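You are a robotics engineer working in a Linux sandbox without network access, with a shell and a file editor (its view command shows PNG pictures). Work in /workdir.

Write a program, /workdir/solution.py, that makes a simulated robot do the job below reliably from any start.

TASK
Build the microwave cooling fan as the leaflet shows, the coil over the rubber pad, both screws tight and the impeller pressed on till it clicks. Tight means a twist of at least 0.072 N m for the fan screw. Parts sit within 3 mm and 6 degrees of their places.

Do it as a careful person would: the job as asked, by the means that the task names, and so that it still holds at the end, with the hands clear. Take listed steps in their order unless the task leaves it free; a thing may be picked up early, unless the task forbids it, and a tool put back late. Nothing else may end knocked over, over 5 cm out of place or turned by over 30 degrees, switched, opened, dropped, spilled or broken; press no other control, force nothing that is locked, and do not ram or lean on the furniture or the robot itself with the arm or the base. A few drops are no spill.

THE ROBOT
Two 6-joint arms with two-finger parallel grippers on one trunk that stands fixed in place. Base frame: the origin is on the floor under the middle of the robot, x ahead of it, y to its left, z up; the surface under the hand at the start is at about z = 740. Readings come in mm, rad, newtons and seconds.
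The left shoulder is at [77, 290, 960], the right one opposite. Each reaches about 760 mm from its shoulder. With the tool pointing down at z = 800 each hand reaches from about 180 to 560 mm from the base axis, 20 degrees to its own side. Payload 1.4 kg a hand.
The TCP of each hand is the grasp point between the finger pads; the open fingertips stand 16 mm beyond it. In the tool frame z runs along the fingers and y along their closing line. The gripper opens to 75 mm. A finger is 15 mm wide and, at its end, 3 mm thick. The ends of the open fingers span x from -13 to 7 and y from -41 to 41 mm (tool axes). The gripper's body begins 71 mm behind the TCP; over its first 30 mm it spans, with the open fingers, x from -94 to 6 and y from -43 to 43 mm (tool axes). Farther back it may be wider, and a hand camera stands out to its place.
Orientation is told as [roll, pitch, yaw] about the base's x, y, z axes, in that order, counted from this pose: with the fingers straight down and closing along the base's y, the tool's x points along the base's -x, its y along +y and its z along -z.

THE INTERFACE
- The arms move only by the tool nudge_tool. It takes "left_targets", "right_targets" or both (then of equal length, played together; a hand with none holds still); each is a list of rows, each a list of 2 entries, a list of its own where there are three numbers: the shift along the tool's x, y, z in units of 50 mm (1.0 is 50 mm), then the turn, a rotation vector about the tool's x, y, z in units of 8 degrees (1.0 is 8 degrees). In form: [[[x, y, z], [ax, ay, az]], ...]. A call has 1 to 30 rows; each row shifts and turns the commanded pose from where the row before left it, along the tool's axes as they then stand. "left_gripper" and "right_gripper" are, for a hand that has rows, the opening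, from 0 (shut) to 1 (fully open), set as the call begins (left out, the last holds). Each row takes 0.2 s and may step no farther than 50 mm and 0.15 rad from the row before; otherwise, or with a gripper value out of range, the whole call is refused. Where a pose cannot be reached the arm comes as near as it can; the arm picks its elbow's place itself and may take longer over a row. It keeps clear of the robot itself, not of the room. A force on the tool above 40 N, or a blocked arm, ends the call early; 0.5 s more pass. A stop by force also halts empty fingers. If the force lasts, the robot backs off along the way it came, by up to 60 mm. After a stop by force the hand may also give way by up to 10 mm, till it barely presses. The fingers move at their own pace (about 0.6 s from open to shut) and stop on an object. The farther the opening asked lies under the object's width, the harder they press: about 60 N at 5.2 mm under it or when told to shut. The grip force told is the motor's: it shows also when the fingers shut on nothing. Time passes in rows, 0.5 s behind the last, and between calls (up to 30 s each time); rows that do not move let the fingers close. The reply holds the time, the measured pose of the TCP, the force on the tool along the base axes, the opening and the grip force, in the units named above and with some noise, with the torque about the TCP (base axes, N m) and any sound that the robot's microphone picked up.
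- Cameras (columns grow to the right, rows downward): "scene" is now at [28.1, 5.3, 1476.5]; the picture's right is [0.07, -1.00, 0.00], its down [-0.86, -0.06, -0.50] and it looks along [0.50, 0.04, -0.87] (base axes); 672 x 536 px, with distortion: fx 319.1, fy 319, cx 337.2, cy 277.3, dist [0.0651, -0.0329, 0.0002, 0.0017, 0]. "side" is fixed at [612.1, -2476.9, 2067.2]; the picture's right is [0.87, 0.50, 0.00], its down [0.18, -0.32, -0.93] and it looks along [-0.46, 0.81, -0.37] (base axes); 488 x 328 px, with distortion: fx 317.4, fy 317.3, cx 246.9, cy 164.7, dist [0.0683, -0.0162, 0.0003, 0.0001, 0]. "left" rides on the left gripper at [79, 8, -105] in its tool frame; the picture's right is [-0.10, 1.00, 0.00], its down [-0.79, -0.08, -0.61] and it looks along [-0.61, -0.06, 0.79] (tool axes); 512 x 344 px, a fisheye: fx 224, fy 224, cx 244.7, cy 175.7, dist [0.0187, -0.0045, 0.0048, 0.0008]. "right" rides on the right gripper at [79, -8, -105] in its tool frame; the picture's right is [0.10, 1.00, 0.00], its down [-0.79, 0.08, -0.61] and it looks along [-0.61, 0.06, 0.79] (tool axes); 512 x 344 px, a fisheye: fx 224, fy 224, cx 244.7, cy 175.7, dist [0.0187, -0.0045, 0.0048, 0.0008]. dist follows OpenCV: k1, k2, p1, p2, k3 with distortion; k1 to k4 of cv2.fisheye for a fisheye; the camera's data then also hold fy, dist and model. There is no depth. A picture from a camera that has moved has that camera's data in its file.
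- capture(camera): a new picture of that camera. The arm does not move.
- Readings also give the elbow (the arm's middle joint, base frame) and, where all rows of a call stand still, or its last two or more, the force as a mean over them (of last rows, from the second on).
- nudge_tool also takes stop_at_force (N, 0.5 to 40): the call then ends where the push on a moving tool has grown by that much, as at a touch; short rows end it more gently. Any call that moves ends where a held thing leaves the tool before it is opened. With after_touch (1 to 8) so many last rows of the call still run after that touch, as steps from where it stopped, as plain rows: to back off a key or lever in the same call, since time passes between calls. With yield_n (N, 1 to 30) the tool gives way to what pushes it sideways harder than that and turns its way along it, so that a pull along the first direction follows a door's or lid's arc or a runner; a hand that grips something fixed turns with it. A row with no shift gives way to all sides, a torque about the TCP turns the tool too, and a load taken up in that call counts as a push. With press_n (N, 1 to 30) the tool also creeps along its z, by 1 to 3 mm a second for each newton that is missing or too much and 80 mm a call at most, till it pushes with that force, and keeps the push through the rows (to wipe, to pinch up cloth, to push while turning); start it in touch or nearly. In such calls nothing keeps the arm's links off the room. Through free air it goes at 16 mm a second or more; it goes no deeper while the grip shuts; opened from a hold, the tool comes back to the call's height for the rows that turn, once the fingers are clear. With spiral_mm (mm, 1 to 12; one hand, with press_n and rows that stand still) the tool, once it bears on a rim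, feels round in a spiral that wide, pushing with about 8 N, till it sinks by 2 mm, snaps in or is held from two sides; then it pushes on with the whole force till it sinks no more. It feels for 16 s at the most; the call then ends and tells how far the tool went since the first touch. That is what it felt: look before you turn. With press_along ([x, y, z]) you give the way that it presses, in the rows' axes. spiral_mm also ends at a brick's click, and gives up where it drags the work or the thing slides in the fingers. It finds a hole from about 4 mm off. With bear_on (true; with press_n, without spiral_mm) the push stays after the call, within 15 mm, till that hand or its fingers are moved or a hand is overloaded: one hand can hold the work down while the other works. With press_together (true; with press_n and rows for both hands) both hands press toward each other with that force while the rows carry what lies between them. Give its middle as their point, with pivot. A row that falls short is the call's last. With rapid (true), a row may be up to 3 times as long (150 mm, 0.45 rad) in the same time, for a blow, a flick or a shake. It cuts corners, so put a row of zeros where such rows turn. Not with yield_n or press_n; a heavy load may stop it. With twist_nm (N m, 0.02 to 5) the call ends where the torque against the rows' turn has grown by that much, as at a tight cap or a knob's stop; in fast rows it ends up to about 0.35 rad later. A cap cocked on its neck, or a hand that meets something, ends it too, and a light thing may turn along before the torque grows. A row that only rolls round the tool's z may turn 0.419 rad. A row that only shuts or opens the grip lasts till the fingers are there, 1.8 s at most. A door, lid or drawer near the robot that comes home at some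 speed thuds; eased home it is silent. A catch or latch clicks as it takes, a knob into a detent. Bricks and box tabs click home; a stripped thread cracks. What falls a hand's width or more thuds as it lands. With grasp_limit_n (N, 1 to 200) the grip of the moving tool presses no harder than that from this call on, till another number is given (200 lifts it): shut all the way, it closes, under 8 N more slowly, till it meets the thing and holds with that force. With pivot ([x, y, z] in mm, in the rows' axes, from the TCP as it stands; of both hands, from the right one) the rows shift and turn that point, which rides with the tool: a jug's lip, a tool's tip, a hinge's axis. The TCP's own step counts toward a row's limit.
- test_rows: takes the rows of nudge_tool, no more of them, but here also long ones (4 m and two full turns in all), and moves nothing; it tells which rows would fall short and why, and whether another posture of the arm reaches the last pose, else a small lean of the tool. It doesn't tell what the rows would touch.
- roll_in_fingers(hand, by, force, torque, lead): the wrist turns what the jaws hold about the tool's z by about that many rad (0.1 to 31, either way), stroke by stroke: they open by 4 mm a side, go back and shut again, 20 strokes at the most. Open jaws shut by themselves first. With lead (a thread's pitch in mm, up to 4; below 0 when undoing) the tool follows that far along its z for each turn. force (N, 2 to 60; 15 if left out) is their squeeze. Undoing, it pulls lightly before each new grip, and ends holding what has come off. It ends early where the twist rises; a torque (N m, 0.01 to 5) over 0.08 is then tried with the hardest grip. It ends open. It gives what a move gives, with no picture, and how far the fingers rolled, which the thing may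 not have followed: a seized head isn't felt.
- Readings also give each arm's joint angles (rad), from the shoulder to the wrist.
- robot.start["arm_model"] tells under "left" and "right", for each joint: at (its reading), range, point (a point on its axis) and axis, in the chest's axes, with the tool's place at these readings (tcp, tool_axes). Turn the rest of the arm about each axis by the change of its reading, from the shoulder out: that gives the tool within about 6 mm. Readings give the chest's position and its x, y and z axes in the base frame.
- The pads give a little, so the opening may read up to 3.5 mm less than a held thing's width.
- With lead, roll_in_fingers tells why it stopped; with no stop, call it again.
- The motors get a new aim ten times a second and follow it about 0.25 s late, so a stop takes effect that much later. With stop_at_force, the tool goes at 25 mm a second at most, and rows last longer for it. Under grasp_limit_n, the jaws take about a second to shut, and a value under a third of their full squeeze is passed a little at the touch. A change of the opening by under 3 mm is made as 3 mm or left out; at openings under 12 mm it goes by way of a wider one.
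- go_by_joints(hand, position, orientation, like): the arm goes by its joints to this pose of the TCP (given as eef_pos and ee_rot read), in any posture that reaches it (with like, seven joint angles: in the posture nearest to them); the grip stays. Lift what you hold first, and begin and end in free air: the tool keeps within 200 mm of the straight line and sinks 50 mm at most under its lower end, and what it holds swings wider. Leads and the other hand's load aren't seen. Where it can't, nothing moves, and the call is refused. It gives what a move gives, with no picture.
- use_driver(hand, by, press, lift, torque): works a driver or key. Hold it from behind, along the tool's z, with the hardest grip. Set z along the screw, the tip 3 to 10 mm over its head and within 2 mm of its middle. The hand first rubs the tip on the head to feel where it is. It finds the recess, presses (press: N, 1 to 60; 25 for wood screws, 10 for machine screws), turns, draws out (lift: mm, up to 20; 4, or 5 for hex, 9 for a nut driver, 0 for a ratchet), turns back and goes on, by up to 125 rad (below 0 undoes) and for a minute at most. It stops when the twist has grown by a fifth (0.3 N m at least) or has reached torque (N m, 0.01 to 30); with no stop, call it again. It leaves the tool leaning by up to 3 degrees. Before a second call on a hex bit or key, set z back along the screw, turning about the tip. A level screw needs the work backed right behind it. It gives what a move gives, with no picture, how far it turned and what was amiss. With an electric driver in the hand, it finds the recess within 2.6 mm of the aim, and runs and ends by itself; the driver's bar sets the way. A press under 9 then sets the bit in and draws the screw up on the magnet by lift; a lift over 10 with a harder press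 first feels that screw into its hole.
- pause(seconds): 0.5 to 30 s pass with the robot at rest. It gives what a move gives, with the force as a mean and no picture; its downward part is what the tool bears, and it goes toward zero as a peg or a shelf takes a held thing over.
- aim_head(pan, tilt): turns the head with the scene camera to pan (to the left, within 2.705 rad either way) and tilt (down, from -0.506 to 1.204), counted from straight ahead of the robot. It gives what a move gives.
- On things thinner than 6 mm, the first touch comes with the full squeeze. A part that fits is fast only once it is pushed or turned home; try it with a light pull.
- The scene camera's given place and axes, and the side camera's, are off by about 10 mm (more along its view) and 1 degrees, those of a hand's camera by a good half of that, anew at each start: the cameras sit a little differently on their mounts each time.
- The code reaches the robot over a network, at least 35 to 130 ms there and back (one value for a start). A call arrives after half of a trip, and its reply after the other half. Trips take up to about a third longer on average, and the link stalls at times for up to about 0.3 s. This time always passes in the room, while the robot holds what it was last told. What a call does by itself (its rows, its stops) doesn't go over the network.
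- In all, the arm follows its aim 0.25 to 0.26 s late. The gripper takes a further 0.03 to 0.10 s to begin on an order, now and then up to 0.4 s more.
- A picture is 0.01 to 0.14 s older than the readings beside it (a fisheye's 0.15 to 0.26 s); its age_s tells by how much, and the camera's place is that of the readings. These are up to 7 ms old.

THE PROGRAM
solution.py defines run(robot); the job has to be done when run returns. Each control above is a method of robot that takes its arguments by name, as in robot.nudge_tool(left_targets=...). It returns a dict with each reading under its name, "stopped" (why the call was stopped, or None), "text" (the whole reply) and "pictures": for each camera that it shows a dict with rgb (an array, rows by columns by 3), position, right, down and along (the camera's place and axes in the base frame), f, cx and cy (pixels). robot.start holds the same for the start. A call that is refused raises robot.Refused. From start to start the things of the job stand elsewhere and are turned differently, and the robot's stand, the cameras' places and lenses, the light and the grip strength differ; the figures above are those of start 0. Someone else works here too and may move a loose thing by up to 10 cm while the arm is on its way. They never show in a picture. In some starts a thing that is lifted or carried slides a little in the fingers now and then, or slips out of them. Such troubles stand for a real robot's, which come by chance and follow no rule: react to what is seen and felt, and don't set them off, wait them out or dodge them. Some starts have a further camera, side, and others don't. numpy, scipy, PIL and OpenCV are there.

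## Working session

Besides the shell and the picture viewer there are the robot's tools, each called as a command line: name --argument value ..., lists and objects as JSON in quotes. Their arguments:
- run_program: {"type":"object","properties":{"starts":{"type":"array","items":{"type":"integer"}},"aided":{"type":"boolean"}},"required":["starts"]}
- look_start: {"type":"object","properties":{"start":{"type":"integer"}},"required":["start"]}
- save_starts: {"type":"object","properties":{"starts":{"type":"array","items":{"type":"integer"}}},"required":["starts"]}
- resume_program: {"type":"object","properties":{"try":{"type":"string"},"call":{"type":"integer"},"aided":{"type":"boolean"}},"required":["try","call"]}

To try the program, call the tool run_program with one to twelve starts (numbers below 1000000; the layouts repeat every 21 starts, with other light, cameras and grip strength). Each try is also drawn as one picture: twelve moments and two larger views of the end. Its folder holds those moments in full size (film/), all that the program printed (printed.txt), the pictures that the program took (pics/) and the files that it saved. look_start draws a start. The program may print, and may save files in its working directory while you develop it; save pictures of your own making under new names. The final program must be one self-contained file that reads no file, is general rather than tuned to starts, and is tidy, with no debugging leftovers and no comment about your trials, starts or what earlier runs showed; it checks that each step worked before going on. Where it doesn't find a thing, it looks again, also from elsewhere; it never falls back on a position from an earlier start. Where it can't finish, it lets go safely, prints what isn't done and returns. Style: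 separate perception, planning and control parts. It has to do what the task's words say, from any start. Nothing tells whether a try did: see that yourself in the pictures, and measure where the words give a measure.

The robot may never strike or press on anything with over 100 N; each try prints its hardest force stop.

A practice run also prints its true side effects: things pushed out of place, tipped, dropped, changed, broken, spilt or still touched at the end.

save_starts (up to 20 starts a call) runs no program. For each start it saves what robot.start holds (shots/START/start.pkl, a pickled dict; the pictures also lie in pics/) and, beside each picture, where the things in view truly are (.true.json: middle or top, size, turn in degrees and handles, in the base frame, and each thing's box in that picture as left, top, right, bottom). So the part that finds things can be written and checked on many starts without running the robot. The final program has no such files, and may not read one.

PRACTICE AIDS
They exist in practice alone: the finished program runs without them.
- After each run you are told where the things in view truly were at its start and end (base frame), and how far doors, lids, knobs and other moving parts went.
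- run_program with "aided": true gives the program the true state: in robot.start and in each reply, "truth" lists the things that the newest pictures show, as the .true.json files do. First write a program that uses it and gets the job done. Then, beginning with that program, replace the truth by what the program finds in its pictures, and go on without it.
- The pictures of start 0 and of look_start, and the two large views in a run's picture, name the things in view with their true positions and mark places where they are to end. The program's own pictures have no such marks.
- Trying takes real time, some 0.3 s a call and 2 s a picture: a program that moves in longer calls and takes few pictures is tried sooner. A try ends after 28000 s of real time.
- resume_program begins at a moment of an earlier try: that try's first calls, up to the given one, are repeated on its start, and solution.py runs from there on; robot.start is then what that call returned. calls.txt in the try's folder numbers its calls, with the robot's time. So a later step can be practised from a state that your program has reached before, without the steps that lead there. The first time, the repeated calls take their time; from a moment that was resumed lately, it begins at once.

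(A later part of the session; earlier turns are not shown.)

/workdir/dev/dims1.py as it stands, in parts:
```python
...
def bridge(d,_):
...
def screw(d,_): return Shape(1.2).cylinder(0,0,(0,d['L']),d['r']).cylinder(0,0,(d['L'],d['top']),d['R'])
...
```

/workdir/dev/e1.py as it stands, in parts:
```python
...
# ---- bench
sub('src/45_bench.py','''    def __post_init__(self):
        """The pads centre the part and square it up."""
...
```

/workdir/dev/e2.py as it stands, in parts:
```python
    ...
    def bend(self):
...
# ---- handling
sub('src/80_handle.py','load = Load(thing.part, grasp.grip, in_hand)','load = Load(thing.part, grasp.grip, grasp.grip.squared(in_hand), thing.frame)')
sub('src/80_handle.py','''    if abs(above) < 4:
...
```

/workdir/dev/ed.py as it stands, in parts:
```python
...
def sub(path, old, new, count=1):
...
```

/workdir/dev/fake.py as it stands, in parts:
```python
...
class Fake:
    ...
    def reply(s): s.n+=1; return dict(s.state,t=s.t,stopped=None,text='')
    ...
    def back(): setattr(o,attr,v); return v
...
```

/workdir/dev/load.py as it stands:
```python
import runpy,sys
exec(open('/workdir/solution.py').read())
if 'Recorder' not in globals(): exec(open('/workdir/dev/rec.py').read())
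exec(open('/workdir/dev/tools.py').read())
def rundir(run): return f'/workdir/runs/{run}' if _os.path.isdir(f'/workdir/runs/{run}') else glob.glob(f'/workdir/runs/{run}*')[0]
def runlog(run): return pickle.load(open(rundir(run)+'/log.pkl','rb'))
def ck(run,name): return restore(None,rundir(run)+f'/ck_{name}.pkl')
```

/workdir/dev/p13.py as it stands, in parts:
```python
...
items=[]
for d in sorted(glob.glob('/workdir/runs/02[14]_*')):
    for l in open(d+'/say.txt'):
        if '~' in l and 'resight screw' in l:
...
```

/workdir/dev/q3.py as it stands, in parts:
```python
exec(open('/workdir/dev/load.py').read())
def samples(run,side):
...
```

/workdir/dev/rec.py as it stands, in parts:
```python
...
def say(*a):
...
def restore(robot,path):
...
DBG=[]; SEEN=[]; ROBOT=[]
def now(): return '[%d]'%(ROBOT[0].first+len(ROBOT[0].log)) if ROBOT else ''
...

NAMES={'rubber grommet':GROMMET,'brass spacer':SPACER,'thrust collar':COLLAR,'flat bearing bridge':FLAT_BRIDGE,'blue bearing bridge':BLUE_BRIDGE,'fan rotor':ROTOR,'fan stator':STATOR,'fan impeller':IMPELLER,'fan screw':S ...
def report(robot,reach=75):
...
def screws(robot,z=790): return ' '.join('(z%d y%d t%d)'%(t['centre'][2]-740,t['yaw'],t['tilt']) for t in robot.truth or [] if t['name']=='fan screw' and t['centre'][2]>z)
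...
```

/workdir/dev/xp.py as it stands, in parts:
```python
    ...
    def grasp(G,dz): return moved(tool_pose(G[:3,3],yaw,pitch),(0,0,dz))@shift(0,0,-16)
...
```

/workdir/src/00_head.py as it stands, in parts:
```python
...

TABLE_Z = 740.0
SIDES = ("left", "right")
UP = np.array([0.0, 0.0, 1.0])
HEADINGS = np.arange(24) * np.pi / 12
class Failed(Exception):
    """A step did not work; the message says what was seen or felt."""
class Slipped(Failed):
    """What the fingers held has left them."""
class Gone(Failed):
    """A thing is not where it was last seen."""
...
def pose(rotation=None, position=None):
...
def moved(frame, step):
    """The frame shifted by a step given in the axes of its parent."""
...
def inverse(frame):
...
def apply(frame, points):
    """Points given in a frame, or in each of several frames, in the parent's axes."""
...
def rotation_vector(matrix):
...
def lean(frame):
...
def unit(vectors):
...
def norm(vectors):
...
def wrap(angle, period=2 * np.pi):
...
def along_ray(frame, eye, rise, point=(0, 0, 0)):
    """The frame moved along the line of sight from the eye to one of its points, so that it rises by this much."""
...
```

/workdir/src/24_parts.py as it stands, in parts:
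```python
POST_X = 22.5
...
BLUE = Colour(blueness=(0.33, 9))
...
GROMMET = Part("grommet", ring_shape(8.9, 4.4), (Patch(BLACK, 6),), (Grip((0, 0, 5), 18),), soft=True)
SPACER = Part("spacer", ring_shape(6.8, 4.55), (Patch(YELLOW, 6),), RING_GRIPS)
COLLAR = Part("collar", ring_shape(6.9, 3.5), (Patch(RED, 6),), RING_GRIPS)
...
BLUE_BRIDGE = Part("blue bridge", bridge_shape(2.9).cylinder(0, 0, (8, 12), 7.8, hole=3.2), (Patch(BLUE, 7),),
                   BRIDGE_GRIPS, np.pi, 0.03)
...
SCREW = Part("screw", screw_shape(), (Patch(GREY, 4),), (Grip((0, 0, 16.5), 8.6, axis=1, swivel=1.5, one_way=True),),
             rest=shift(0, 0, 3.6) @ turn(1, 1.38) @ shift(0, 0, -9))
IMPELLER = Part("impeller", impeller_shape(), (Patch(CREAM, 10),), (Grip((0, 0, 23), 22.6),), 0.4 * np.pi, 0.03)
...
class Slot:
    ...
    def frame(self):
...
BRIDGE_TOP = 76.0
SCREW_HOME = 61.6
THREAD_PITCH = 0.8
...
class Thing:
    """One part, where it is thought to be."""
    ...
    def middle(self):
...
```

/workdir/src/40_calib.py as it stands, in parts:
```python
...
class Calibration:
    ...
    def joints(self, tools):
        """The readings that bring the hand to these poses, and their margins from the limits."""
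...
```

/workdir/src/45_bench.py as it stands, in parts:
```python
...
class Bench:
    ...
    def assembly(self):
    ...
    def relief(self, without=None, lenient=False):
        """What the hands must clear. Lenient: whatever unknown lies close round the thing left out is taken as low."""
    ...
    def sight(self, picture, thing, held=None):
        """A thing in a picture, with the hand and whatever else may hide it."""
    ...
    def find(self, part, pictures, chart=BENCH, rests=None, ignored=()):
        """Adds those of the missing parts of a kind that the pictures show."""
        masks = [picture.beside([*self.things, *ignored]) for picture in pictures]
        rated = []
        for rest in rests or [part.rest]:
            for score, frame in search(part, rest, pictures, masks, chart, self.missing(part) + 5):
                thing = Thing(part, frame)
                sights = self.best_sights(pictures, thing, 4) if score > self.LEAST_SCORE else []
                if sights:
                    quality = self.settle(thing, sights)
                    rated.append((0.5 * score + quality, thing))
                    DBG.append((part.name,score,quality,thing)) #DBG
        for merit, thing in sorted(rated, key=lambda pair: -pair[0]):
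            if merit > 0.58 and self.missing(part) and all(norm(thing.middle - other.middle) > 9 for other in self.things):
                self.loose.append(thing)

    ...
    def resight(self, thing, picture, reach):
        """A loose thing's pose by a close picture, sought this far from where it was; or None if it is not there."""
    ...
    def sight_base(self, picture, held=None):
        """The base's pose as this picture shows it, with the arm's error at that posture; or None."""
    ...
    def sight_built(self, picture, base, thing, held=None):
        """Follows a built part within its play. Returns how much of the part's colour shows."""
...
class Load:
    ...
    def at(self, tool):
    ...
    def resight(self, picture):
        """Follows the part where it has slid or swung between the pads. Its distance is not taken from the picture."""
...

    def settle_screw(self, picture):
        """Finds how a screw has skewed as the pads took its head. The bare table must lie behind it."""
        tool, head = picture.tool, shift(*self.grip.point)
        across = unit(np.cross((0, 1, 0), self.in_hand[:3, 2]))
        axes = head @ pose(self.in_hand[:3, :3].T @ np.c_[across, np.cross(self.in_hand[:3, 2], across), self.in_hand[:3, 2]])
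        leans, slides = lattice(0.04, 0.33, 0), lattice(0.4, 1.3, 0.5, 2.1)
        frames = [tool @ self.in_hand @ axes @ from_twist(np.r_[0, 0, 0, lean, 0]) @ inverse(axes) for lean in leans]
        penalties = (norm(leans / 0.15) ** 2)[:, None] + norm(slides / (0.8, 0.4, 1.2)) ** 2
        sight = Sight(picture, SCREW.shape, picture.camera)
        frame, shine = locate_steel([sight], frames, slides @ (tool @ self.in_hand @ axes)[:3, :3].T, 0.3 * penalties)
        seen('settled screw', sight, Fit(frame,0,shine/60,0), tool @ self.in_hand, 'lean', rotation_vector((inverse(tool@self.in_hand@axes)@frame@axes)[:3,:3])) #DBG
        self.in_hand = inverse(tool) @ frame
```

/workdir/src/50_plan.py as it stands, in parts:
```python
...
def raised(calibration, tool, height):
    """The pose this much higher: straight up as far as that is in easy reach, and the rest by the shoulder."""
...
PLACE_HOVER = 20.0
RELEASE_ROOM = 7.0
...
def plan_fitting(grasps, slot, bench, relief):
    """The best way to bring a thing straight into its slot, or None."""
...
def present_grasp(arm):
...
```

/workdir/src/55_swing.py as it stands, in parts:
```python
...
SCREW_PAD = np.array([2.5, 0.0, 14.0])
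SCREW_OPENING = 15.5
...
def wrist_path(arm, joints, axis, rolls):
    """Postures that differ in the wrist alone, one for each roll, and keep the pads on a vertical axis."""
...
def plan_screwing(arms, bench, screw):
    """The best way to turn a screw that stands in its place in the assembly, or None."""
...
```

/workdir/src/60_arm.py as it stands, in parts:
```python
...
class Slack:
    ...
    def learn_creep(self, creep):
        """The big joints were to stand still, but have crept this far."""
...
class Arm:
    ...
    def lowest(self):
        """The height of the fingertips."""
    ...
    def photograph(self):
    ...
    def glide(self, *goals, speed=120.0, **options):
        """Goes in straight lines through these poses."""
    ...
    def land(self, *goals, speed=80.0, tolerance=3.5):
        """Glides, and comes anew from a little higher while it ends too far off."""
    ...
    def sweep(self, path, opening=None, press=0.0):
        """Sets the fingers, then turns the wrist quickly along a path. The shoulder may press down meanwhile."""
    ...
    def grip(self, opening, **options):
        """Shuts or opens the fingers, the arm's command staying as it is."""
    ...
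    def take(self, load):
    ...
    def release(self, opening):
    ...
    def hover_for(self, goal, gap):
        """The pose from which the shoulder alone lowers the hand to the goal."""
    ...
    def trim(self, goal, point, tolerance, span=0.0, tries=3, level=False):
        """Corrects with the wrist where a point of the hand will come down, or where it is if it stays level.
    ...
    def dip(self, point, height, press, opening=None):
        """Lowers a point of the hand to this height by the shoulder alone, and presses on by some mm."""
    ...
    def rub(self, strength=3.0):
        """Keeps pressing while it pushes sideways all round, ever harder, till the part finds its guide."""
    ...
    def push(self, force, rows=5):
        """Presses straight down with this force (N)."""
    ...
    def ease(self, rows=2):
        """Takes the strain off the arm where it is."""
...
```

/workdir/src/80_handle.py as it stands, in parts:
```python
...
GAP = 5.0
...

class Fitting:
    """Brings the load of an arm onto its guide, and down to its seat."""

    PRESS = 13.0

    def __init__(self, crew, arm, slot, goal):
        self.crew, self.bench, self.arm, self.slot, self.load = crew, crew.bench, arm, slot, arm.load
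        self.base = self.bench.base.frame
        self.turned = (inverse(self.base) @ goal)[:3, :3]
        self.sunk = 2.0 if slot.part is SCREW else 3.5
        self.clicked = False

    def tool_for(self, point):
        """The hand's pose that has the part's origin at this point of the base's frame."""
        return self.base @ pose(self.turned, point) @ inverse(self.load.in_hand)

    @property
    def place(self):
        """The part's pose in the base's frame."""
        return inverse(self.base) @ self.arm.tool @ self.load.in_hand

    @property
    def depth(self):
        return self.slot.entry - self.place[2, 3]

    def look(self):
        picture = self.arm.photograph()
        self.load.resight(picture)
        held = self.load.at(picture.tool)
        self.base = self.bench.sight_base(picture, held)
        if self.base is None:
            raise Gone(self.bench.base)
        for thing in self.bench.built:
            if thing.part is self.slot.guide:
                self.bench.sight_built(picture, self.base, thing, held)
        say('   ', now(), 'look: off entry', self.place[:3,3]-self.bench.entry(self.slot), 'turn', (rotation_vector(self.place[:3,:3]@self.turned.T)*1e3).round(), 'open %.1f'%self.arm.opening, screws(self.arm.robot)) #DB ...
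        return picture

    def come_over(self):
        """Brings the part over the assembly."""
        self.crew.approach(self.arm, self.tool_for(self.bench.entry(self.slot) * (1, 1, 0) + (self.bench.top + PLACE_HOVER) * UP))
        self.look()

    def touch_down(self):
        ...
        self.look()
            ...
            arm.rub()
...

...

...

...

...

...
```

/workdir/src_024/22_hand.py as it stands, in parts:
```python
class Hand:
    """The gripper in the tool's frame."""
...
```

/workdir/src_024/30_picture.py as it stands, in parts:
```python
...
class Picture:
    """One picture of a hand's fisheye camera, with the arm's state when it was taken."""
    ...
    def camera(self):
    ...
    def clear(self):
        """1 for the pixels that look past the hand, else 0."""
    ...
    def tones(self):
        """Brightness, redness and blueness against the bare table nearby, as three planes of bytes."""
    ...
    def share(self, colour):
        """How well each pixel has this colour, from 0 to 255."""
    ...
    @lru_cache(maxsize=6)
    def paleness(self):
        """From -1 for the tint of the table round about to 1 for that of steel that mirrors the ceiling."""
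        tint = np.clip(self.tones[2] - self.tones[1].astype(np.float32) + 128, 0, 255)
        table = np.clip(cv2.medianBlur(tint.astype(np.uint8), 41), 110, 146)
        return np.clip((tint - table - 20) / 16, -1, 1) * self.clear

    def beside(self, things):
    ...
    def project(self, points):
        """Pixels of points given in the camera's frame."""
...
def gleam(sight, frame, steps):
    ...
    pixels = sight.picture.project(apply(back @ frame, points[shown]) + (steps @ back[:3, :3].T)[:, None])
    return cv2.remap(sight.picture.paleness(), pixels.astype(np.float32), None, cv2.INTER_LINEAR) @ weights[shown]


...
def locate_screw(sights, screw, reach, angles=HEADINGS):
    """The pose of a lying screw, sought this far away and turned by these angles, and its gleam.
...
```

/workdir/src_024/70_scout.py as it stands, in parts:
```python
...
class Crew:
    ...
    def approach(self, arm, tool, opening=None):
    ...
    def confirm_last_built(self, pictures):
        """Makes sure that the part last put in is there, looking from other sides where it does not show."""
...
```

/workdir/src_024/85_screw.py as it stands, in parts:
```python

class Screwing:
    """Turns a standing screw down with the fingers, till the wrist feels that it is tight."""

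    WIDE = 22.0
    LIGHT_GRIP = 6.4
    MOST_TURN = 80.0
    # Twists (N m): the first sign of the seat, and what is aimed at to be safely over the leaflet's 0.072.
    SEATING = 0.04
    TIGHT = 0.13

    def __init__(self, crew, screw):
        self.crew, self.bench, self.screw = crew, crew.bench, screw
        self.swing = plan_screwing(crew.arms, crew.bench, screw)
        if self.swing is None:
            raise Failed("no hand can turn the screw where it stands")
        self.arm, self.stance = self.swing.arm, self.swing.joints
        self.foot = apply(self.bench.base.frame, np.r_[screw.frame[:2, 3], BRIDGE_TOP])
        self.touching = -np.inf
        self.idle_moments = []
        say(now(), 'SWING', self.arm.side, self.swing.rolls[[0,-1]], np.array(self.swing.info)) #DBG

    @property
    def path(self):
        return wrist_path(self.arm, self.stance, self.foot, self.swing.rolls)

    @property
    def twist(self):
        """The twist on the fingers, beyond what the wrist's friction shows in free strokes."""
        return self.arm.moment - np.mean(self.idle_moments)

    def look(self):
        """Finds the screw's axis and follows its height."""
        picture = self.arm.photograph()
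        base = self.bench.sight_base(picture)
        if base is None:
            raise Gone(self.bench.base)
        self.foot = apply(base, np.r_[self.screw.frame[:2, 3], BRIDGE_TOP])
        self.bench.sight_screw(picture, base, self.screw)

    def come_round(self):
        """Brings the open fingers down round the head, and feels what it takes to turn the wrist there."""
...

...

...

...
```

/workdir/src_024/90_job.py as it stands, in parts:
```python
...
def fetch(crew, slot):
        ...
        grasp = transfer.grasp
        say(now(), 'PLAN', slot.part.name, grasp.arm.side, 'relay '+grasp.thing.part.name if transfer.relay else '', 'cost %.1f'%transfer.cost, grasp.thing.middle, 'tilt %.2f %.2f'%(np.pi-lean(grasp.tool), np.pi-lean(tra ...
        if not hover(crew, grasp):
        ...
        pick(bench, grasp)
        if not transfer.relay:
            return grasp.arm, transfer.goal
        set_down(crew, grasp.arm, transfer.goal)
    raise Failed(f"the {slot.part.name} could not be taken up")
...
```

View /workdir/v/a.png

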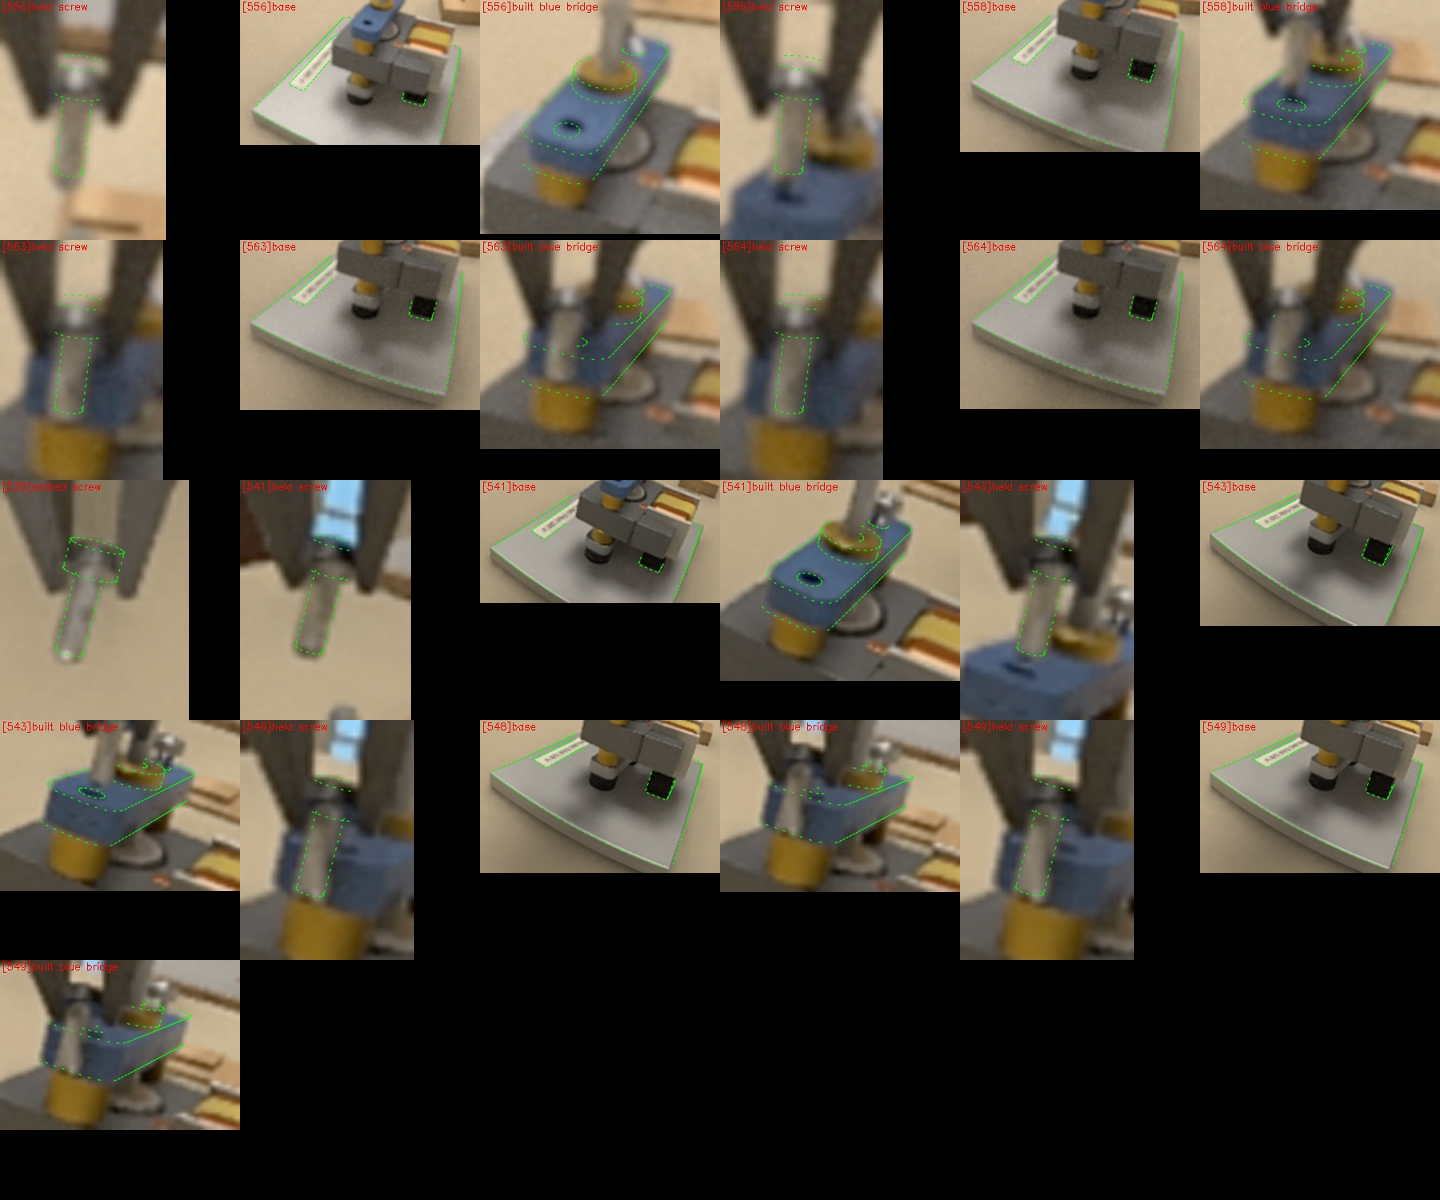

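```bash
cd /workdir; grep -h "tighten \[" runs/024_*/say.txt | grep -o "held [0-9.]*" | cut -d' ' -f2 | sort -n | uniq -c | tr '\n' ';'; echo; cat > dev/e3.py <<'EOF'
import sys; sys.path.insert(0,'/workdir/dev')
from ed import sub
s=open('src/80_handle.py').read()
s=s[:s.index('class Fitting:')]+'''class Fitting:
    """Brings the load of an arm onto its guide, and down to its seat."""

    PRESS = 13.0
    # A picture tells distance poorly, so later tries aim this far beyond the guide or short of it.
    PROBES = (0.0, 0.0, 1.3, -1.3, 2.4, -2.4, 0.0)

    def __init__(self, crew, arm, slot, goal):
        self.crew, self.bench, self.arm, self.slot, self.load = crew, crew.bench, arm, slot, arm.load
        self.base = self.bench.base.frame
        self.turned = (inverse(self.base) @ goal)[:3, :3]
        # Depths under the guide's top: down to the first the part may still rest on it, from the second it is surely in.
        self.resting, self.sunk = (2.0, 6.0) if slot.part is SCREW else (4.5, 4.5)
        self.clicked = False

    def tool_for(self, point):
        """The hand's pose that has the part's origin at this point of the base's frame."""
        return self.base @ pose(self.turned, point) @ inverse(self.load.in_hand)

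    @property
    def place(self):
        """Where the part's origin is in the base's frame."""
        return (inverse(self.base) @ self.arm.tool @ self.load.in_hand)[:3, 3]

    @property
    def depth(self):
        return self.slot.entry - self.place[2]

    @property
    def aside(self):
        """How far the part is off its guide's axis."""
        return (self.place - self.bench.entry(self.slot)) * (1, 1, 0)

    def look(self):
        picture = self.arm.photograph()
        self.load.resight(picture)
        held = self.load.at(picture.tool)
        self.base = self.bench.sight_base(picture, held)
        if self.base is None:
            raise Gone(self.bench.base)
        for thing in self.bench.built:
            if thing.part is self.slot.guide:
                self.bench.sight_built(picture, self.base, thing, held)
        say('   ', now(), 'look: off entry', self.place-self.bench.entry(self.slot), 'turn', (rotation_vector((inverse(self.base)@held.frame)[:3,:3]@self.turned.T)*1e3).round(), 'open %.1f'%self.arm.opening, screws(self.arm.robot)) #DBG
        return picture

    def line_of_sight(self, picture):
        """From the camera to the part, in the base's frame."""
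        return unit(self.place - apply(inverse(self.base), picture.camera[:3, 3]))

    def come_over(self):
        """Brings the part over the assembly."""
        self.crew.approach(self.arm, self.tool_for(self.bench.entry(self.slot) * (1, 1, 0) + (self.bench.top + PLACE_HOVER) * UP))
        self.look()

    def touch_down(self, probe):
        """Lowers the part onto its guide as exactly as may be, and rubs it about if it does not sink."""
        arm, entry = self.arm, self.bench.entry(self.slot)
        over = [self.tool_for(entry * (1, 1, 0) + (self.place[2] - 10) * UP)] * bool(self.depth < -32)
        arm.land(*over, arm.hover_for(self.tool_for(entry), GAP), speed=60)
        beyond = unit(self.line_of_sight(self.look()) * (1, 1, 0))
        goal, origin = self.tool_for(self.bench.entry(self.slot) + probe * beyond), self.load.in_hand[:3, 3]
        miss = arm.trim(goal, origin, 0.35, span=POST_X * self.slot.part.keyed)
        arm.dip(origin, apply(goal, origin)[2], self.PRESS)
        say('   ', now(), 'trim miss %.2f probe %.1f dip depth %.1f'%(miss, probe, self.depth), self.aside[:2]) #DBG
        if self.depth < self.sunk:
            arm.rub()
            say('   ', now(), 'rub depth %.1f'%self.depth, self.aside[:2]) #DBG
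        if self.resting < self.depth < self.sunk:
            arm.dip(origin, apply(arm.tool, origin)[2], self.PRESS)
            arm.rub()
            say('   ', now(), 'rub again depth %.1f'%self.depth, self.aside[:2]) #DBG

    def learn_from_touch(self, picture):
        """The part rests on its guide, so an error in height tells that it is nearer or farther than thought."""
        steepness = self.line_of_sight(picture)[2] ** 2
        rise = self.depth * steepness / (steepness + 0.12)
        self.load.in_hand = inverse(self.arm.tool) @ along_ray(self.load.at(self.arm.tool).frame, picture.camera[:3, 3], rise)

    def engage(self):
        """Feels for the guide, again and again till the part sinks onto it."""
        slot = self.slot
        for probe in self.PROBES:
            self.touch_down(probe)
            picture = self.look()
            if self.depth > self.sunk and slot.part is SCREW and not self.load.tip_is_hidden(picture):
                raise Failed("the screw has passed beside its hole")
            if self.depth > self.sunk and norm(self.aside) < 5.5 or slot.part is IMPELLER and self.press_home():
                return
            if abs(self.depth) < self.resting:
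                self.learn_from_touch(picture)
            self.arm.rise(13 + max(self.depth, 0))
        raise Failed(f"the {slot.part.name} does not go onto the {slot.guide.name}")

    def press_home(self):
        """Pushes ever harder while the part stays on its guide. Returns whether it has clicked."""
        arm, start = self.arm, self.aside
        arm.heard = ""
        for force in (8, 13, 18, 23, 28, 33):
            arm.push(force)
            say('   ', now(), 'push', force, self.place-self.slot.frame[:3,3], (rotation_vector((inverse(self.base)@self.load.at(arm.tool).frame)[:3,:3]@self.turned.T)*1e3).round(), arm.reply[arm.side+'_ft_force']) #DBG
            if "click" in arm.heard or norm(self.aside - start) > 4.5 or self.place[2] < self.slot.seat - 6:
                break
        arm.ease(5)
        self.clicked = "click" in arm.heard
        return self.clicked

    def seat(self):
        """Slides the part down its guide, shaking it free where it sticks. Returns whether it is home or will drop there."""
        arm, slot = self.arm, self.slot
        if slot.part is IMPELLER:
            return self.clicked or self.press_home()
        if slot.part is SCREW:
            return True
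        arm.glide(self.tool_for(slot.frame[:3, 3] + self.aside - np.clip(self.aside, -1, 1) + UP), speed=50, press=7.0)
        for attempt in range(4):
            say('   ', now(), 'seat', self.place-slot.frame[:3,3], arm.reply[arm.side+'_ft_force']) #DBG
            if self.place[2] < slot.seat + (1.0 if slot.part is BLUE_BRIDGE else 4.0):
                return True
            arm.rub()
            arm.push(6.0 + 3 * attempt)
        arm.ease()
        self.look()
        return self.place[2] < slot.seat + (10.0 if slot.part in (GROMMET, SPACER, COLLAR) else 3.5)

    def let_go(self):
        arm = self.arm
        self.look() #DBG
        arm.ease()
        self.bench.built.append(Thing(self.slot.part, self.slot.frame @ pose(self.turned if self.slot.part is IMPELLER else None)))
        arm.release(self.load.grip.width + RELEASE_ROOM)
        arm.rise(max(TABLE_Z + self.bench.top + 12 - arm.lowest, 25))

    def run(self):
        self.come_over()
        self.engage()
        if not self.seat():
            raise Failed(f"the {self.slot.part.name} does not go home")
        self.let_go()
        self.crew.confirm_last_built([self.arm.photograph()])
'''
open('src/80_handle.py','w').write(s)
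sub('src/45_bench.py','''    def settle_screw(self, picture):''','''    def tip_is_hidden(self, picture):
        """Whether the blue bridge shows in the place of a held screw's tip, which is then in the hole."""
        points = apply(inverse(picture.arm.calibration.mount) @ self.in_hand, np.arange(1.0, 3.6, 0.5)[:, None] * UP)
        columns, rows = np.rint(picture.project(points)).astype(int).T
        say('    tip blue', picture.share(BLUE)[rows, columns]) #DBG
        return picture.share(BLUE)[rows, columns].mean() > 80

    def settle_screw(self, picture):''')

open('src/85_screw.py','w').write('''

class Screwing:
    """Turns a standing screw down with the fingers, till the wrist feels that it is tight."""

    WIDE = 22.0
    MOST_TURN = 75.0
    # Twists (N m): the first sign of the seat, what is aimed at to be safely over the leaflet's 0.072,
    # and what a tight screw must bear at once under a fresh grip.
    SEATING = 0.04
    TIGHT = 0.12
    FIRM = 0.085

    def __init__(self, crew, screw):
        self.crew, self.bench, self.screw = crew, crew.bench, screw
        self.swing = plan_screwing(crew.arms, crew.bench, screw)
        if self.swing is None:
            raise Failed("no hand can turn the screw where it stands")
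        self.arm, self.stance = self.swing.arm, self.swing.joints
        self.foot = apply(self.bench.base.frame, np.r_[screw.frame[:2, 3], BRIDGE_TOP])
        self.touching = -np.inf
        self.idle_moments = []
        say(now(), 'SWING', self.arm.side, self.swing.rolls[[0,-1]], np.array(self.swing.info)) #DBG

    @property
    def path(self):
        return wrist_path(self.arm, self.stance, self.foot, self.swing.rolls)

    @property
    def twist(self):
        """The twist on the fingers, beyond what the wrist's friction shows in free strokes."""
        return self.arm.moment - np.mean(self.idle_moments)

    @property
    def clearance(self):
        """How high the fingertips are over the bridge."""
        return self.arm.lowest - self.foot[2]

    @property
    def turn_left(self):
        """How far the screw has yet to be turned at the least, by the count of the strokes so far."""
        return (self.screw.frame[2, 3] - SCREW_HOME) / THREAD_PITCH * 2 * np.pi

    def look(self):
        """Finds the screw's axis."""
        base = self.bench.sight_base(self.arm.photograph())
        if base is None:
            raise Gone(self.bench.base)
        self.foot = apply(base, np.r_[self.screw.frame[:2, 3], BRIDGE_TOP])

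    def come_round(self):
        """Brings the open fingers down round the head, and feels what it takes to turn the wrist there."""
        arm, tool = self.arm, self.arm.calibration.tool(self.swing.joints)
        self.crew.approach(arm, raised(arm.calibration, tool, 36), self.WIDE)
        self.look()
        tool = moved(tool, self.foot - apply(tool, SCREW_PAD))
        tool = moved(tool, (self.foot[2] + 4.5 - Hand.lowest(tool, SCREW_OPENING)) * UP)
        arm.land(raised(arm.calibration, tool, 12), tool, speed=60)
        self.stance = arm.joints
        self.look()
        self.wind_back()
        for stretch in np.array_split(self.path[1:], 3):
            arm.sweep(stretch)
            self.idle_moments.append(arm.moment)
        say('    idle', self.idle_moments) #DBG

    def wind_back(self):
        """Opens the fingers and brings them to the start of a stroke, round the head."""
        arm, path, motors = self.arm, self.path, self.arm.motors
        arm.sweep(path[:max(np.searchsorted(path[:, 5], arm.joints[5] - 0.04), 1)][::-1], SCREW_OPENING)
        arm.slack.learn_creep(arm.motors - motors)
        self.stance = arm.joints
        arm.trim(arm.calibration.tool(self.path[0]), SCREW_PAD, 1.8, span=3.0, tries=2, level=True)
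        self.back = np.r_[(apply(arm.tool, SCREW_PAD) - self.foot)[:2], self.clearance] #DBG

    def come_down(self, height=0.0):
        """Lowers the open fingers to this height over the bridge, or till they touch it."""
        arm = self.arm
        for _ in range(3):
            above = self.clearance
            if above < (height + 1.5 if height else self.touching + 0.9):
                return
            arm.dip(SCREW_PAD, apply(arm.tool, SCREW_PAD)[2] - above + height, 0.0 if height else 8.0, SCREW_OPENING - 3.1)
            arm.ease()
            self.stance = arm.joints
            if not height and not 1.5 < self.clearance < above - 0.5:
                self.touching = self.clearance
            say('      down', now(), '%.1f -> %.1f'%(above, self.clearance)) #DBG

    def turn(self, path, opening=None, press=0.0):
        """Turns the head between the shut fingers, and counts how far the screw has come down."""
        arm, before = self.arm, self.arm.tool
        arm.sweep(path, opening, press)
        if arm.opening < 5.5:
            raise Slipped("the fingers have missed the screw's head")
        turned = rotation_vector(arm.tool[:3, :3] @ before[:3, :3].T)[2]
        self.screw.frame = moved(self.screw.frame, turned / (2 * np.pi) * THREAD_PITCH * UP)

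    def run_down(self, starting):
        """A quick stroke, pressing while the thread is to take. Returns whether the screw ran freely."""
        arm = self.arm
        self.wind_back()
        self.come_down(4.0 * starting)
        self.turn(self.path[1:], 0, 6.0 * starting)
        say('   ', now(), 't%.0f'%arm.reply['t'], 'back', self.back.round(1), 'end', (apply(arm.tool, SCREW_PAD) - self.foot)[:2].round(1), 'held %.1f'%arm.opening, 'low %.1f'%self.clearance, 'twist %.3f'%self.twist, 'left %.1f'%self.turn_left, screws(arm.robot)) #DBG
        closing = unit(arm.tool[:3, 1] * (1, 1, 0))
        self.foot = self.foot + 0.3 * closing * ((apply(arm.tool, SCREW_PAD) - self.foot) @ closing)
        if self.twist < self.SEATING:
            self.idle_moments.append(arm.moment)
        return self.twist < self.TIGHT

    def tighten(self, enough):
        """A stroke in short steps, till the twist is enough. Returns how far it went then, or None if it stayed less."""
        arm, twists = self.arm, []
        self.wind_back()
        self.come_down()
        arm.grip(0)
        stance, axis, roll = arm.joints, apply(arm.tool, SCREW_PAD), arm.joints[5] + 0.07
        while roll < self.swing.rolls[-1] + 0.05:
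            self.turn(wrist_path(arm, stance, axis, [roll]))
            twists.append(self.twist)
            say('     tighten', now(), self.back.round(1) if len(twists)==1 else '', 'roll %.2f twist %.3f held %.1f low %.1f left %.1f'%(arm.joints[5]-stance[5], self.twist, arm.opening, self.clearance, self.turn_left), screws(arm.robot)) #DBG
            if sum(twists[-2:]) > 2 * enough or sum(twists[-5:]) > 4.2 * enough:
                return roll - stance[5]
            roll += 0.25 if twists[-1] < self.SEATING else 0.12 if twists[-1] < 0.7 * enough else 0.04
        return None

    def turn_home(self):
        """Quick strokes while the head is surely off its seat, then careful ones till a fresh grip finds it tight."""
        stroke, free, resisted, slips = np.ptp(self.swing.rolls), True, False, 0
        for count in range(int(self.MOST_TURN / stroke)):
            try:
                if free and self.turn_left > stroke + 5.0:
                    free = self.run_down(starting=self.turn_left > 30.0)
                else:
                    went = self.tighten(self.FIRM if resisted else self.TIGHT)
                    if resisted and went is not None and went < 0.45:
                        return
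                    resisted = went is not None
                    free = not resisted
                slips = 0
            except Slipped:
                slips, self.touching = slips + 1, -np.inf
                say('    SLIP', now()) #DBG
                if slips > 2:
                    raise
                self.arm.ease()
                self.arm.release(SCREW_OPENING)
                self.look()
        raise Failed("the screw does not get tight")

    def run(self):
        self.come_round()
        self.turn_home()
        self.arm.ease()
        self.arm.release(self.WIDE - 4)
        self.arm.rise(42)
''')
sub('src/90_job.py','''        if not transfer.relay:
            return grasp.arm, transfer.goal
''','''        if not transfer.relay:
            return grasp.arm, (plan_fitting([present_grasp(grasp.arm)], slot, bench, bench.relief()) or transfer).goal
''')
sub('src/90_job.py',"np.pi-lean(transfer.goal@inverse(grasp.in_hand))), 'J6 %.1f'%grasp.arm.calibration.joints(transfer.goal@inverse(grasp.in_hand))[0][5],","np.pi-lean(transfer.goal@inverse(grasp.held))), 'J6 %.1f %.1f'%tuple(grasp.arm.calibration.joints(np.array([grasp.tool,transfer.goal@inverse(grasp.held)]))[0][:,5]), 'bend %.2f %.2f'%(grasp.bend,grasp.arm.kinematics.bend(grasp.arm.calibration.joints(transfer.goal@inverse(grasp.held))[0])),")
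EOF
python dev/e3.py; ./build.sh dev/rec.py dev/r5.py; cat > dev/q6.py <<'EOF'
exec(open('/workdir/dev/load.py').read())
for d in sorted(glob.glob('/workdir/runs/02[14]_*')):
    L=open(d+'/say.txt').read().split('\n'); cur=None
    for l in L:
        if '~' in l and 'held screw' in l: cur=int(l[l.index('[')+1:l.index(']')])
        elif 'look: off entry' in l and cur and '[%d]'%cur in l:
            v=[float(x) for x in l.split('off entry')[1].split(']')[0].strip(' [').split()]
            if v[2]<-2.5:
                f=sorted(glob.glob(f'{d}/seen/{cur:04d}_*.pkl'))[0]; tag,sight,fit,before=restore(None,f); p=sight.picture
                pts=apply(inverse(p.arm.calibration.mount)@fit.frame,np.arange(1.,3.6,.5)[:,None]*UP); c,r=np.rint(p.project(pts)).astype(int).T
                print(d[-3:],cur,v[2],p.share(BLUE)[r,c],((p.tones[2][r,c]-128.)*.005).round(2),l[l.index('open'):][10:])
EOF
python dev/q6.py | awk 'NR%2==1' | cut -c1-150
```

```text
     47 0.0;      3 7.1;      1 7.2;     14 7.3;     22 7.4;      2 7.5;     82 7.6;     23 7.8;
rt1 187 -7.5 [255 255 255 255 255 255] [0.58 0.58 0.55 0.5  0.52 0.52] z75 y57 t0)
rt7 136 -4.28 [255 255 255 255 255 229] [0.52 0.52 0.5  0.45 0.45 0.35] z80 y-63 t4)
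210 501 -4.7 [255 255 255 127 102   0] [0.53 0.5  0.45 0.33 0.32 0.22] z81 y-138 t2)
211 443 -4.98 [255 255 255 255 255 255] [0.57 0.57 0.58 0.52 0.52 0.41] z77 y92 t11)
211 548 -9.61 [0 0 0 0 0 0] [0.1  0.1  0.1  0.1  0.11 0.11] z75 y70 t0) (z77 y-95 t33)
213 512 -3.28 [255 153 153   0   0   0] [0.42 0.34 0.34 0.3  0.24 0.24] z81 y-115 t2)
213 563 -6.04 [0 0 0 0 0 0] [0.05 0.05 0.06 0.05 0.05 0.05] z78 y-37 t46)
215 514 -2.71 [255 255 255 153 153   0] [0.48 0.48 0.42 0.34 0.34 0.26] z81 y-112 t4)
219 539 -7.57 [255 255 255 255 255 255] [0.51 0.51 0.52 0.52 0.51 0.51] z76 y91 t13)
219 586 -7.58 [255 255 255 255 255 255] [0.58 0.58 0.56 0.52 0.54 0.54] z77 y-85 t2) (z75 y90 t0)
```

```bash
cd /workdir; cat > dev/e4.py <<'EOF'
import sys; sys.path.insert(0,'/workdir/dev')
from ed import sub
sub('src/30_picture.py','''        table = np.clip(cv2.medianBlur(tint.astype(np.uint8), 41), 110, 146)
        return np.clip((tint - table - 20) / 16, -1, 1) * self.clear
''','''        tint -= np.clip(cv2.medianBlur(tint.astype(np.uint8), 41), 110, 146)
        level = np.clip(0.4 * cv2.dilate(cv2.blur(tint, (2, 2)) * self.clear, np.ones((25, 25))), LEVEL, 20)
        return np.clip((tint - level) / (0.8 * level), -1, 1) * self.clear
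''')
sub('src/80_handle.py','''        for probe in self.PROBES:
            self.touch_down(probe)
''','''        for probe in self.PROBES:
            self.touch_down(probe)
''')
sub('src/80_handle.py','''            self.arm.rise(13 + max(self.depth, 0))
''','''            elif self.depth > 0:
                self.sunk = max(self.sunk - 0.6, 4.2)
            self.arm.rise(13 + max(self.depth, 0))
''')
EOF
python dev/e4.py; sed -i 's/^TABLE_Z = 740.0/TABLE_Z = 740.0\nLEVEL = 9/' src/00_head.py; ./build.sh dev/rec.py dev/r5.py; cat > dev/q7.py <<'EOF'
exec(open('/workdir/dev/load.py').read())
for d in sorted(glob.glob('/workdir/runs/02[0-4]_*/ck_0.pkl'))[int(sys.argv[1])::2]:
    run=d.split('/')[-2]
    try: crew=ck(run,'0'); st,log=runlog(run)
    except Exception as e: continue
    T=[]
    for r in [st]+[r for _,_,r in log[:70]]:
        for t in r.get('truth') or []:
            if t['name']=='fan screw' and all(norm(np.array(t['centre'])-o)>5 for o in T): T.append(np.array(t['centre']))
    b=crew.bench; out=[]
    for LEVEL in (20,12,9):
        Picture.paleness.cache_clear(); b.loose=[t for t in b.loose if t.part is not SCREW]; DBG.clear()
        b.find(SCREW,crew.pictures)
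        c=sorted([(0.5*s+q,s,min(norm(t.middle[:2]-o[:2]) for o in T)) for n,s,q,t in DBG],reverse=True)[:4]
        out.append(' '.join('%.2f%s'%(m,'*' if e<8 else '') for m,s,e in c))
    print(run[-8:],len(T),' | '.join(out),flush=True)
EOF
python dev/q7.py 0 > v/q0.txt & python dev/q7.py 1; wait; cat v/q0.txt
```

```text
0_start3 2 0.68* 0.63* 0.56 0.28 | 0.68* 0.63* 0.56 0.44 | 0.68* 0.63* 0.56 0.53
0_start7 2 0.64* 0.63 0.55 0.54 | 0.64 0.63 0.55 0.54 | 0.64 0.63 0.55 0.54
0_start9 2 0.65 0.64 0.56 0.45 | 0.65 0.64 0.60 0.60 | 0.65 0.64 0.60 0.57
_start10 2 0.71* 0.66 0.45 0.45 | 0.71 0.66 0.60 0.52 | 0.71 0.66 0.63 0.57
1_start5 2 0.63 0.61 0.56 0.20 | 0.63 0.61 0.56 0.45 | 0.63 0.61 0.57 0.56
start210 2 0.74 0.66 0.60 0.58 | 0.74 0.66 0.60 0.56* | 0.74 0.66 0.56* 0.51
start213 2 0.68 0.63* 0.56 0.24 | 0.68 0.63* 0.56 0.40 | 0.68 0.63* 0.56 0.55
start218 2 0.66 0.64 0.55 0.55 | 0.66 0.64 0.55 0.32 | 0.66 0.64 0.55 0.28
start220 2 0.73 0.67 0.41 0.40 | 0.73 0.67 0.53 0.50 | 0.73 0.67 0.64 0.61
0_start1 2 0.68* 0.62* 0.55 0.55 | 0.68* 0.62* 0.55 0.55 | 0.68* 0.62* 0.55 0.55
0_start5 2 0.63 0.60 0.56 0.40 | 0.63 0.60 0.56 0.55 | 0.63 0.60 0.56 0.55
0_start8 2 0.68 0.66 0.55 0.55 | 0.68 0.66 0.55 0.55 | 0.68 0.66 0.55 0.55
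1_start1 2 0.66 0.65* 0.57 0.55 | 0.66 0.65* 0.57 0.50 | 0.66 0.65* 0.57 0.57
1_start3 2 0.70 0.63* 0.56 0.25 | 0.70 0.63* 0.56 0.42 | 0.70 0.63* 0.56 0.52
1_start7 2 0.66 0.64 0.55 0.55* | 0.66 0.64 0.55 0.55* | 0.66 0.64 0.55 0.55*
start211 2 0.64* 0.63* 0.57 0.45 | 0.64* 0.63* 0.57 0.50 | 0.64* 0.63* 0.59 0.57
start215 2 0.65 0.60 0.56 0.40 | 0.65 0.65 0.64 0.63 | 0.65 0.65 0.64 0.63
start219 2 0.68 0.66 0.55 0.50 | 0.68 0.66 0.61 0.59 | 0.68 0.66 0.61 0.59
start226 2 0.65* 0.62 0.56 0.55 | 0.65* 0.62 0.56 0.55 | 0.65* 0.62 0.56 0.55
```

```bash
cd /workdir; cat > dev/q8.py <<'EOF'
__name__='x'
exec(open('/workdir/dev/p13.py').read())
rows=[]
for key,f in items:
    tag,sight,fit,before=restore(None,f); o=[]
    for LEVEL in (20,12,9):
        Picture.paleness.cache_clear()
        th=Thing(SCREW,before); fr,sh=locate_screw([sight],th,9,HEADINGS)
        # a bare place nearby for the false-alarm level
        th2=Thing(SCREW,moved(before,(28,28,0))); sh2=locate_screw([sight],th2,9,HEADINGS)[1]
        o+=[sh,sh2,norm(Thing(SCREW,fr).middle-th.middle),wrap(np.arctan2(*fr[1::-1,2])-np.arctan2(*before[1::-1,2]))]
    rows.append(o)
    if min(o[0],o[8])<14 or o[9]>5 or abs(o[3]-o[11])>.3: print(key,np.array(o).round(1))
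R=np.array(rows); print(np.percentile(R[:,[0,4,8]],[5,25,50],axis=0),np.percentile(R[:,[1,5,9]],[50,90,99],axis=0))
EOF
python dev/q8.py | cut -c1-130
```

```text
129
('rt1', 99) [-14.4 -24.2  14.1   0.3 -14.4 -24.1  14.1   0.3 -21.4 -23.8  13.6   1.1]
('rt1', 126) [-67.1 -48.5   1.5   0.  -67.1 -43.8   1.5   0.  -67.1 -39.4   1.5   0. ]
('t10', 119) [  5.7   0.    3.3   0.4 -26.6   0.    4.6  -2.9 -80.8   0.1  10.2  -2.9]
('rt7', 97) [-49.9 -16.1  14.1   3.1 -50.6 -16.1   8.1  -3.1 -49.2 -16.1  11.4   3.1]
('210', 514) [  5.  -27.7   1.9   0.3  11.8 -23.4   1.8   0.3  11.8 -23.4   1.8   0.3]
('211', 385) [  1.2 -29.2   3.6  -3.1  19.5 -32.1   0.4   0.   19.5 -29.    0.4   0. ]
('215', 461) [  5.  -45.5   2.3  -0.1  13.6 -47.2   2.3  -0.1  13.6 -45.7   2.3  -0.1]
('215', 546) [-5.1  0.   0.8  3.  17.6  0.   2.9  0.  17.9  0.   2.9  0. ]
('215', 556) [ -0.3 -54.8  10.   -2.9   3.8 -51.2  10.   -2.9   3.8 -50.2  10.   -2.9]
('215', 589) [ 8.9 -4.4  6.6  2.2 11.9 -4.   6.6  2.2 12.5 -3.5  6.6  2.2]
('215', 598) [ -8.2 -18.3  12.1   3.1  25.9 -18.3  11.8   0.   32.8 -18.3  11.8   0. ]
[[ 2.71 12.59 12.95]
 [27.78 31.11 31.54]
 [34.52 36.34 36.34]] [[-22.04 -23.43 -23.43]
 [  0.     0.     0.  ]
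 [  0.     0.     0.  ]]
```

```bash
cd /workdir; sed -i '/^LEVEL = 9/d' src/00_head.py; cat > dev/e5.py <<'EOF'
import sys; sys.path.insert(0,'/workdir/dev')
from ed import sub
sub('src/30_picture.py','''    def paleness(self):
        """From -1 for the tint of the table round about to 1 for that of steel that mirrors the ceiling."""''','''    def paleness(self, close):
        """From -1 for the tint of the table round about to 1 for that of steel. From close by, dim steel counts too."""''')
sub('src/30_picture.py','LEVEL, 20)','12 if close else 20, 20)')
sub('src/30_picture.py','''    return cv2.remap(sight.picture.paleness(), pixels''','''    paleness = sight.picture.paleness(bool(norm(eye) < 215))
    return cv2.remap(paleness, pixels''')
sub('src/45_bench.py','''                    rated.append((0.5 * score + quality, thing))
''','''                    misled = sum(gone.part is part and norm(gone.middle - thing.middle) < 15 for gone in self.vacated)
                    rated.append((0.5 * score + quality - 0.02 * misled, thing))
''')
EOF
python dev/e5.py; cat dev/fake.py | head -50; cat > dev/r6.py <<'EOF'

def tighten(crew, slot): pass
_list_steps=list_steps
def list_steps(): return [s for s in _list_steps() if s[1] is fill]
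EOF
cat >> dev/rec.py <<'EOF'
EOF
./build.sh dev/rec.py dev/r5.py; (time timeout 550 python dev/fake.py 3 14) 2>&1 | tail -15 | cut -c1-170
```

```text
"""smoke test: kinematic robot without physics; perception runs on stale pictures and its results are overridden"""
exec(open('/workdir/dev/load.py').read())
import copy
START=pickle.load(open('/workdir/shots/1/start.pkl','rb'))
class Fake:
    class Refused(Exception): pass
    def __init__(s): s.start=START; s.state={k:v for k,v in START.items() if k!='pictures'}; s.aim={}; s.q={}; s.arms={}; s.t=0; s.width=0; s.n=0; s.truth=[]
    def put(s,h,aim):
        a=s.arms[h]; k=a.kinematics; c=k.solve(aim); m=k.margin(c)
        if m<-.0: print('  fake: margin',m,c)
        q=s.q.get(h,a.motors); f=a.slack.friction(q); mid=c-a.slack.lead(q); q=np.clip(q,mid-f,mid+f); low=Hand.lowest(a.calibration.tool(q-Arm.WIND_UP*np.clip(c-q+.02*SHOULDER,-.08,.08)),20)-TABLE_Z; q=q-SHOULDER*min(low,0)/k.jacobian(q)[2,1]; s.q[h]=q; s.aim[h]=aim; T=k.forward(q)
        J=np.zeros(7); J[k.REAL_JOINTS]=k.sign*(q-k.mirror_at)
        s.state.update({h+'_eef_pos':T[:3,3].tolist(),h+'_ee_rot':Rotation.from_matrix((T@TOOL_DOWN)[:3,:3]).as_euler('xyz').tolist(),h+'_joint angles':J.tolist()})
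    def reply(s): s.n+=1; return dict(s.state,t=s.t,stopped=None,text='')
    def nudge_tool(s,**k):
        for h in SIDES:
            rows=k.get(h+'_targets',[]); assert len(rows)<=30
            for d,r in rows:
                assert norm(np.array(d))<=1+2*k.get('rapid',0) and norm(np.array(r))*np.radians(8)<=.15+.3*k.get('rapid',0)
                s.put(h,s.aim.get(h,s.arms[h].aim)@from_twist(np.r_[np.array(d)*50,np.array(r)*np.radians(8)])); s.t+=.2
            if h+'_gripper' in k: s.state[h+'_gripper_width']=max(75*k[h+'_gripper'],s.width)
        s.t+=.6; return s.reply()
    def go_by_joints(s,hand,position,orientation): s.put(hand,pose(Rotation.from_euler('xyz',orientation).as_matrix(),position)@TOOL_DOWN); return s.reply()
    def capture(s,camera): s.n+=1; s.t+=.2; return dict(pictures=START['pictures'],text='',stopped=None)
def stub(cls,name,result):
    real=getattr(cls,name)
    def f(self,*a,**k): r=result(self,*a,**k); real(self,*a,**k); return r() if callable(r) else r
    setattr(cls,name,f)
def keep(o,attr):
    v=getattr(o,attr).copy()
    def back(): setattr(o,attr,v); return v
    return back
def fake_crew(layout):
    Fitting.PRESS=5.5
    robot=Fake(); crew=Crew(robot); arms,b,T=ck(f'016_start{layout}','bench'); A,P,_=ck(f'016_start{layout}','survey')
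    for a in crew.arms: robot.arms[a.side]=a; a.calibration.values=arms[a.side].calibration.values; a.calibration.table_tint=arms[a.side].calibration.table_tint; robot.aim[a.side]=a.aim
    for p in P: p.arm=robot.arms[p.arm.side]; p._values=None
    crew.bench=b; crew.pictures=P
    def rs(s,thing,p,reach): return thing.frame
    global pick; real=pick
    def pick(bench,g): robot.width=g.grip.width-1.5; return real(bench,g)
    stub(Bench,'resight',rs); stub(Bench,'sight_base',lambda s,*a:keep(s.base,'frame')); stub(Load,'settle_screw',lambda s,p:keep(s,'in_hand')); stub(Load,'resight',lambda s,p:keep(s,'in_hand')); stub(Bench,'sight_built',lambda s,p,b,t,*a:(lambda k:lambda:(k(),1)[1])(keep(t,'frame')))
    stub(Bench,'sight_screw',lambda s,p,b,t:keep(t,'frame'))
    for a in crew.arms: a.resynchronise(); a.follow(joint_line(a.joints,crew.posture(a,*crew.WAITING)))
    return robot,crew
if __name__=='__main__':
    _os.makedirs('/tmp/fake',exist_ok=True); _os.chdir('/tmp/fake'); say=print if len(sys.argv)>3 else lambda *a:None
    robot,crew=fake_crew(int(sys.argv[1])); robot.truth=[dict(name='fan screw',centre=(0,0,812),yaw=0,tilt=0)]
    Screwing.MOST_TURN=12; Screwing.TIGHT=-1; SCREW_HOME=66; Fitting.press_home=(lambda f:lambda s:f(s) or s.depth>2)(Fitting.press_home)
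    persist(crew,gather)
Traceback (most recent call last):
  File "/workdir/dev/fake.py", line 48, in <module>
    robot,crew=fake_crew(int(sys.argv[1])); robot.truth=[dict(name='fan screw',centre=(0,0,812),yaw=0,tilt=0)]
               ~~~~~~~~~^^^^^^^^^^^^^^^^^^
  File "/workdir/dev/fake.py", line 43, in fake_crew
    stub(Bench,'sight_screw',lambda s,p,b,t:keep(t,'frame'))
    ~~~~^^^^^^^^^^^^^^^^^^^^^^^^^^^^^^^^^^^^^^^^^^^^^^^^^^^^
  File "/workdir/dev/fake.py", line 26, in stub
    real=getattr(cls,name)
AttributeError: type object 'Bench' has no attribute 'sight_screw'. Did you mean: 'sight_base'?

real	0m0.383s
user	0m0.509s
sys	0m0.028s
```

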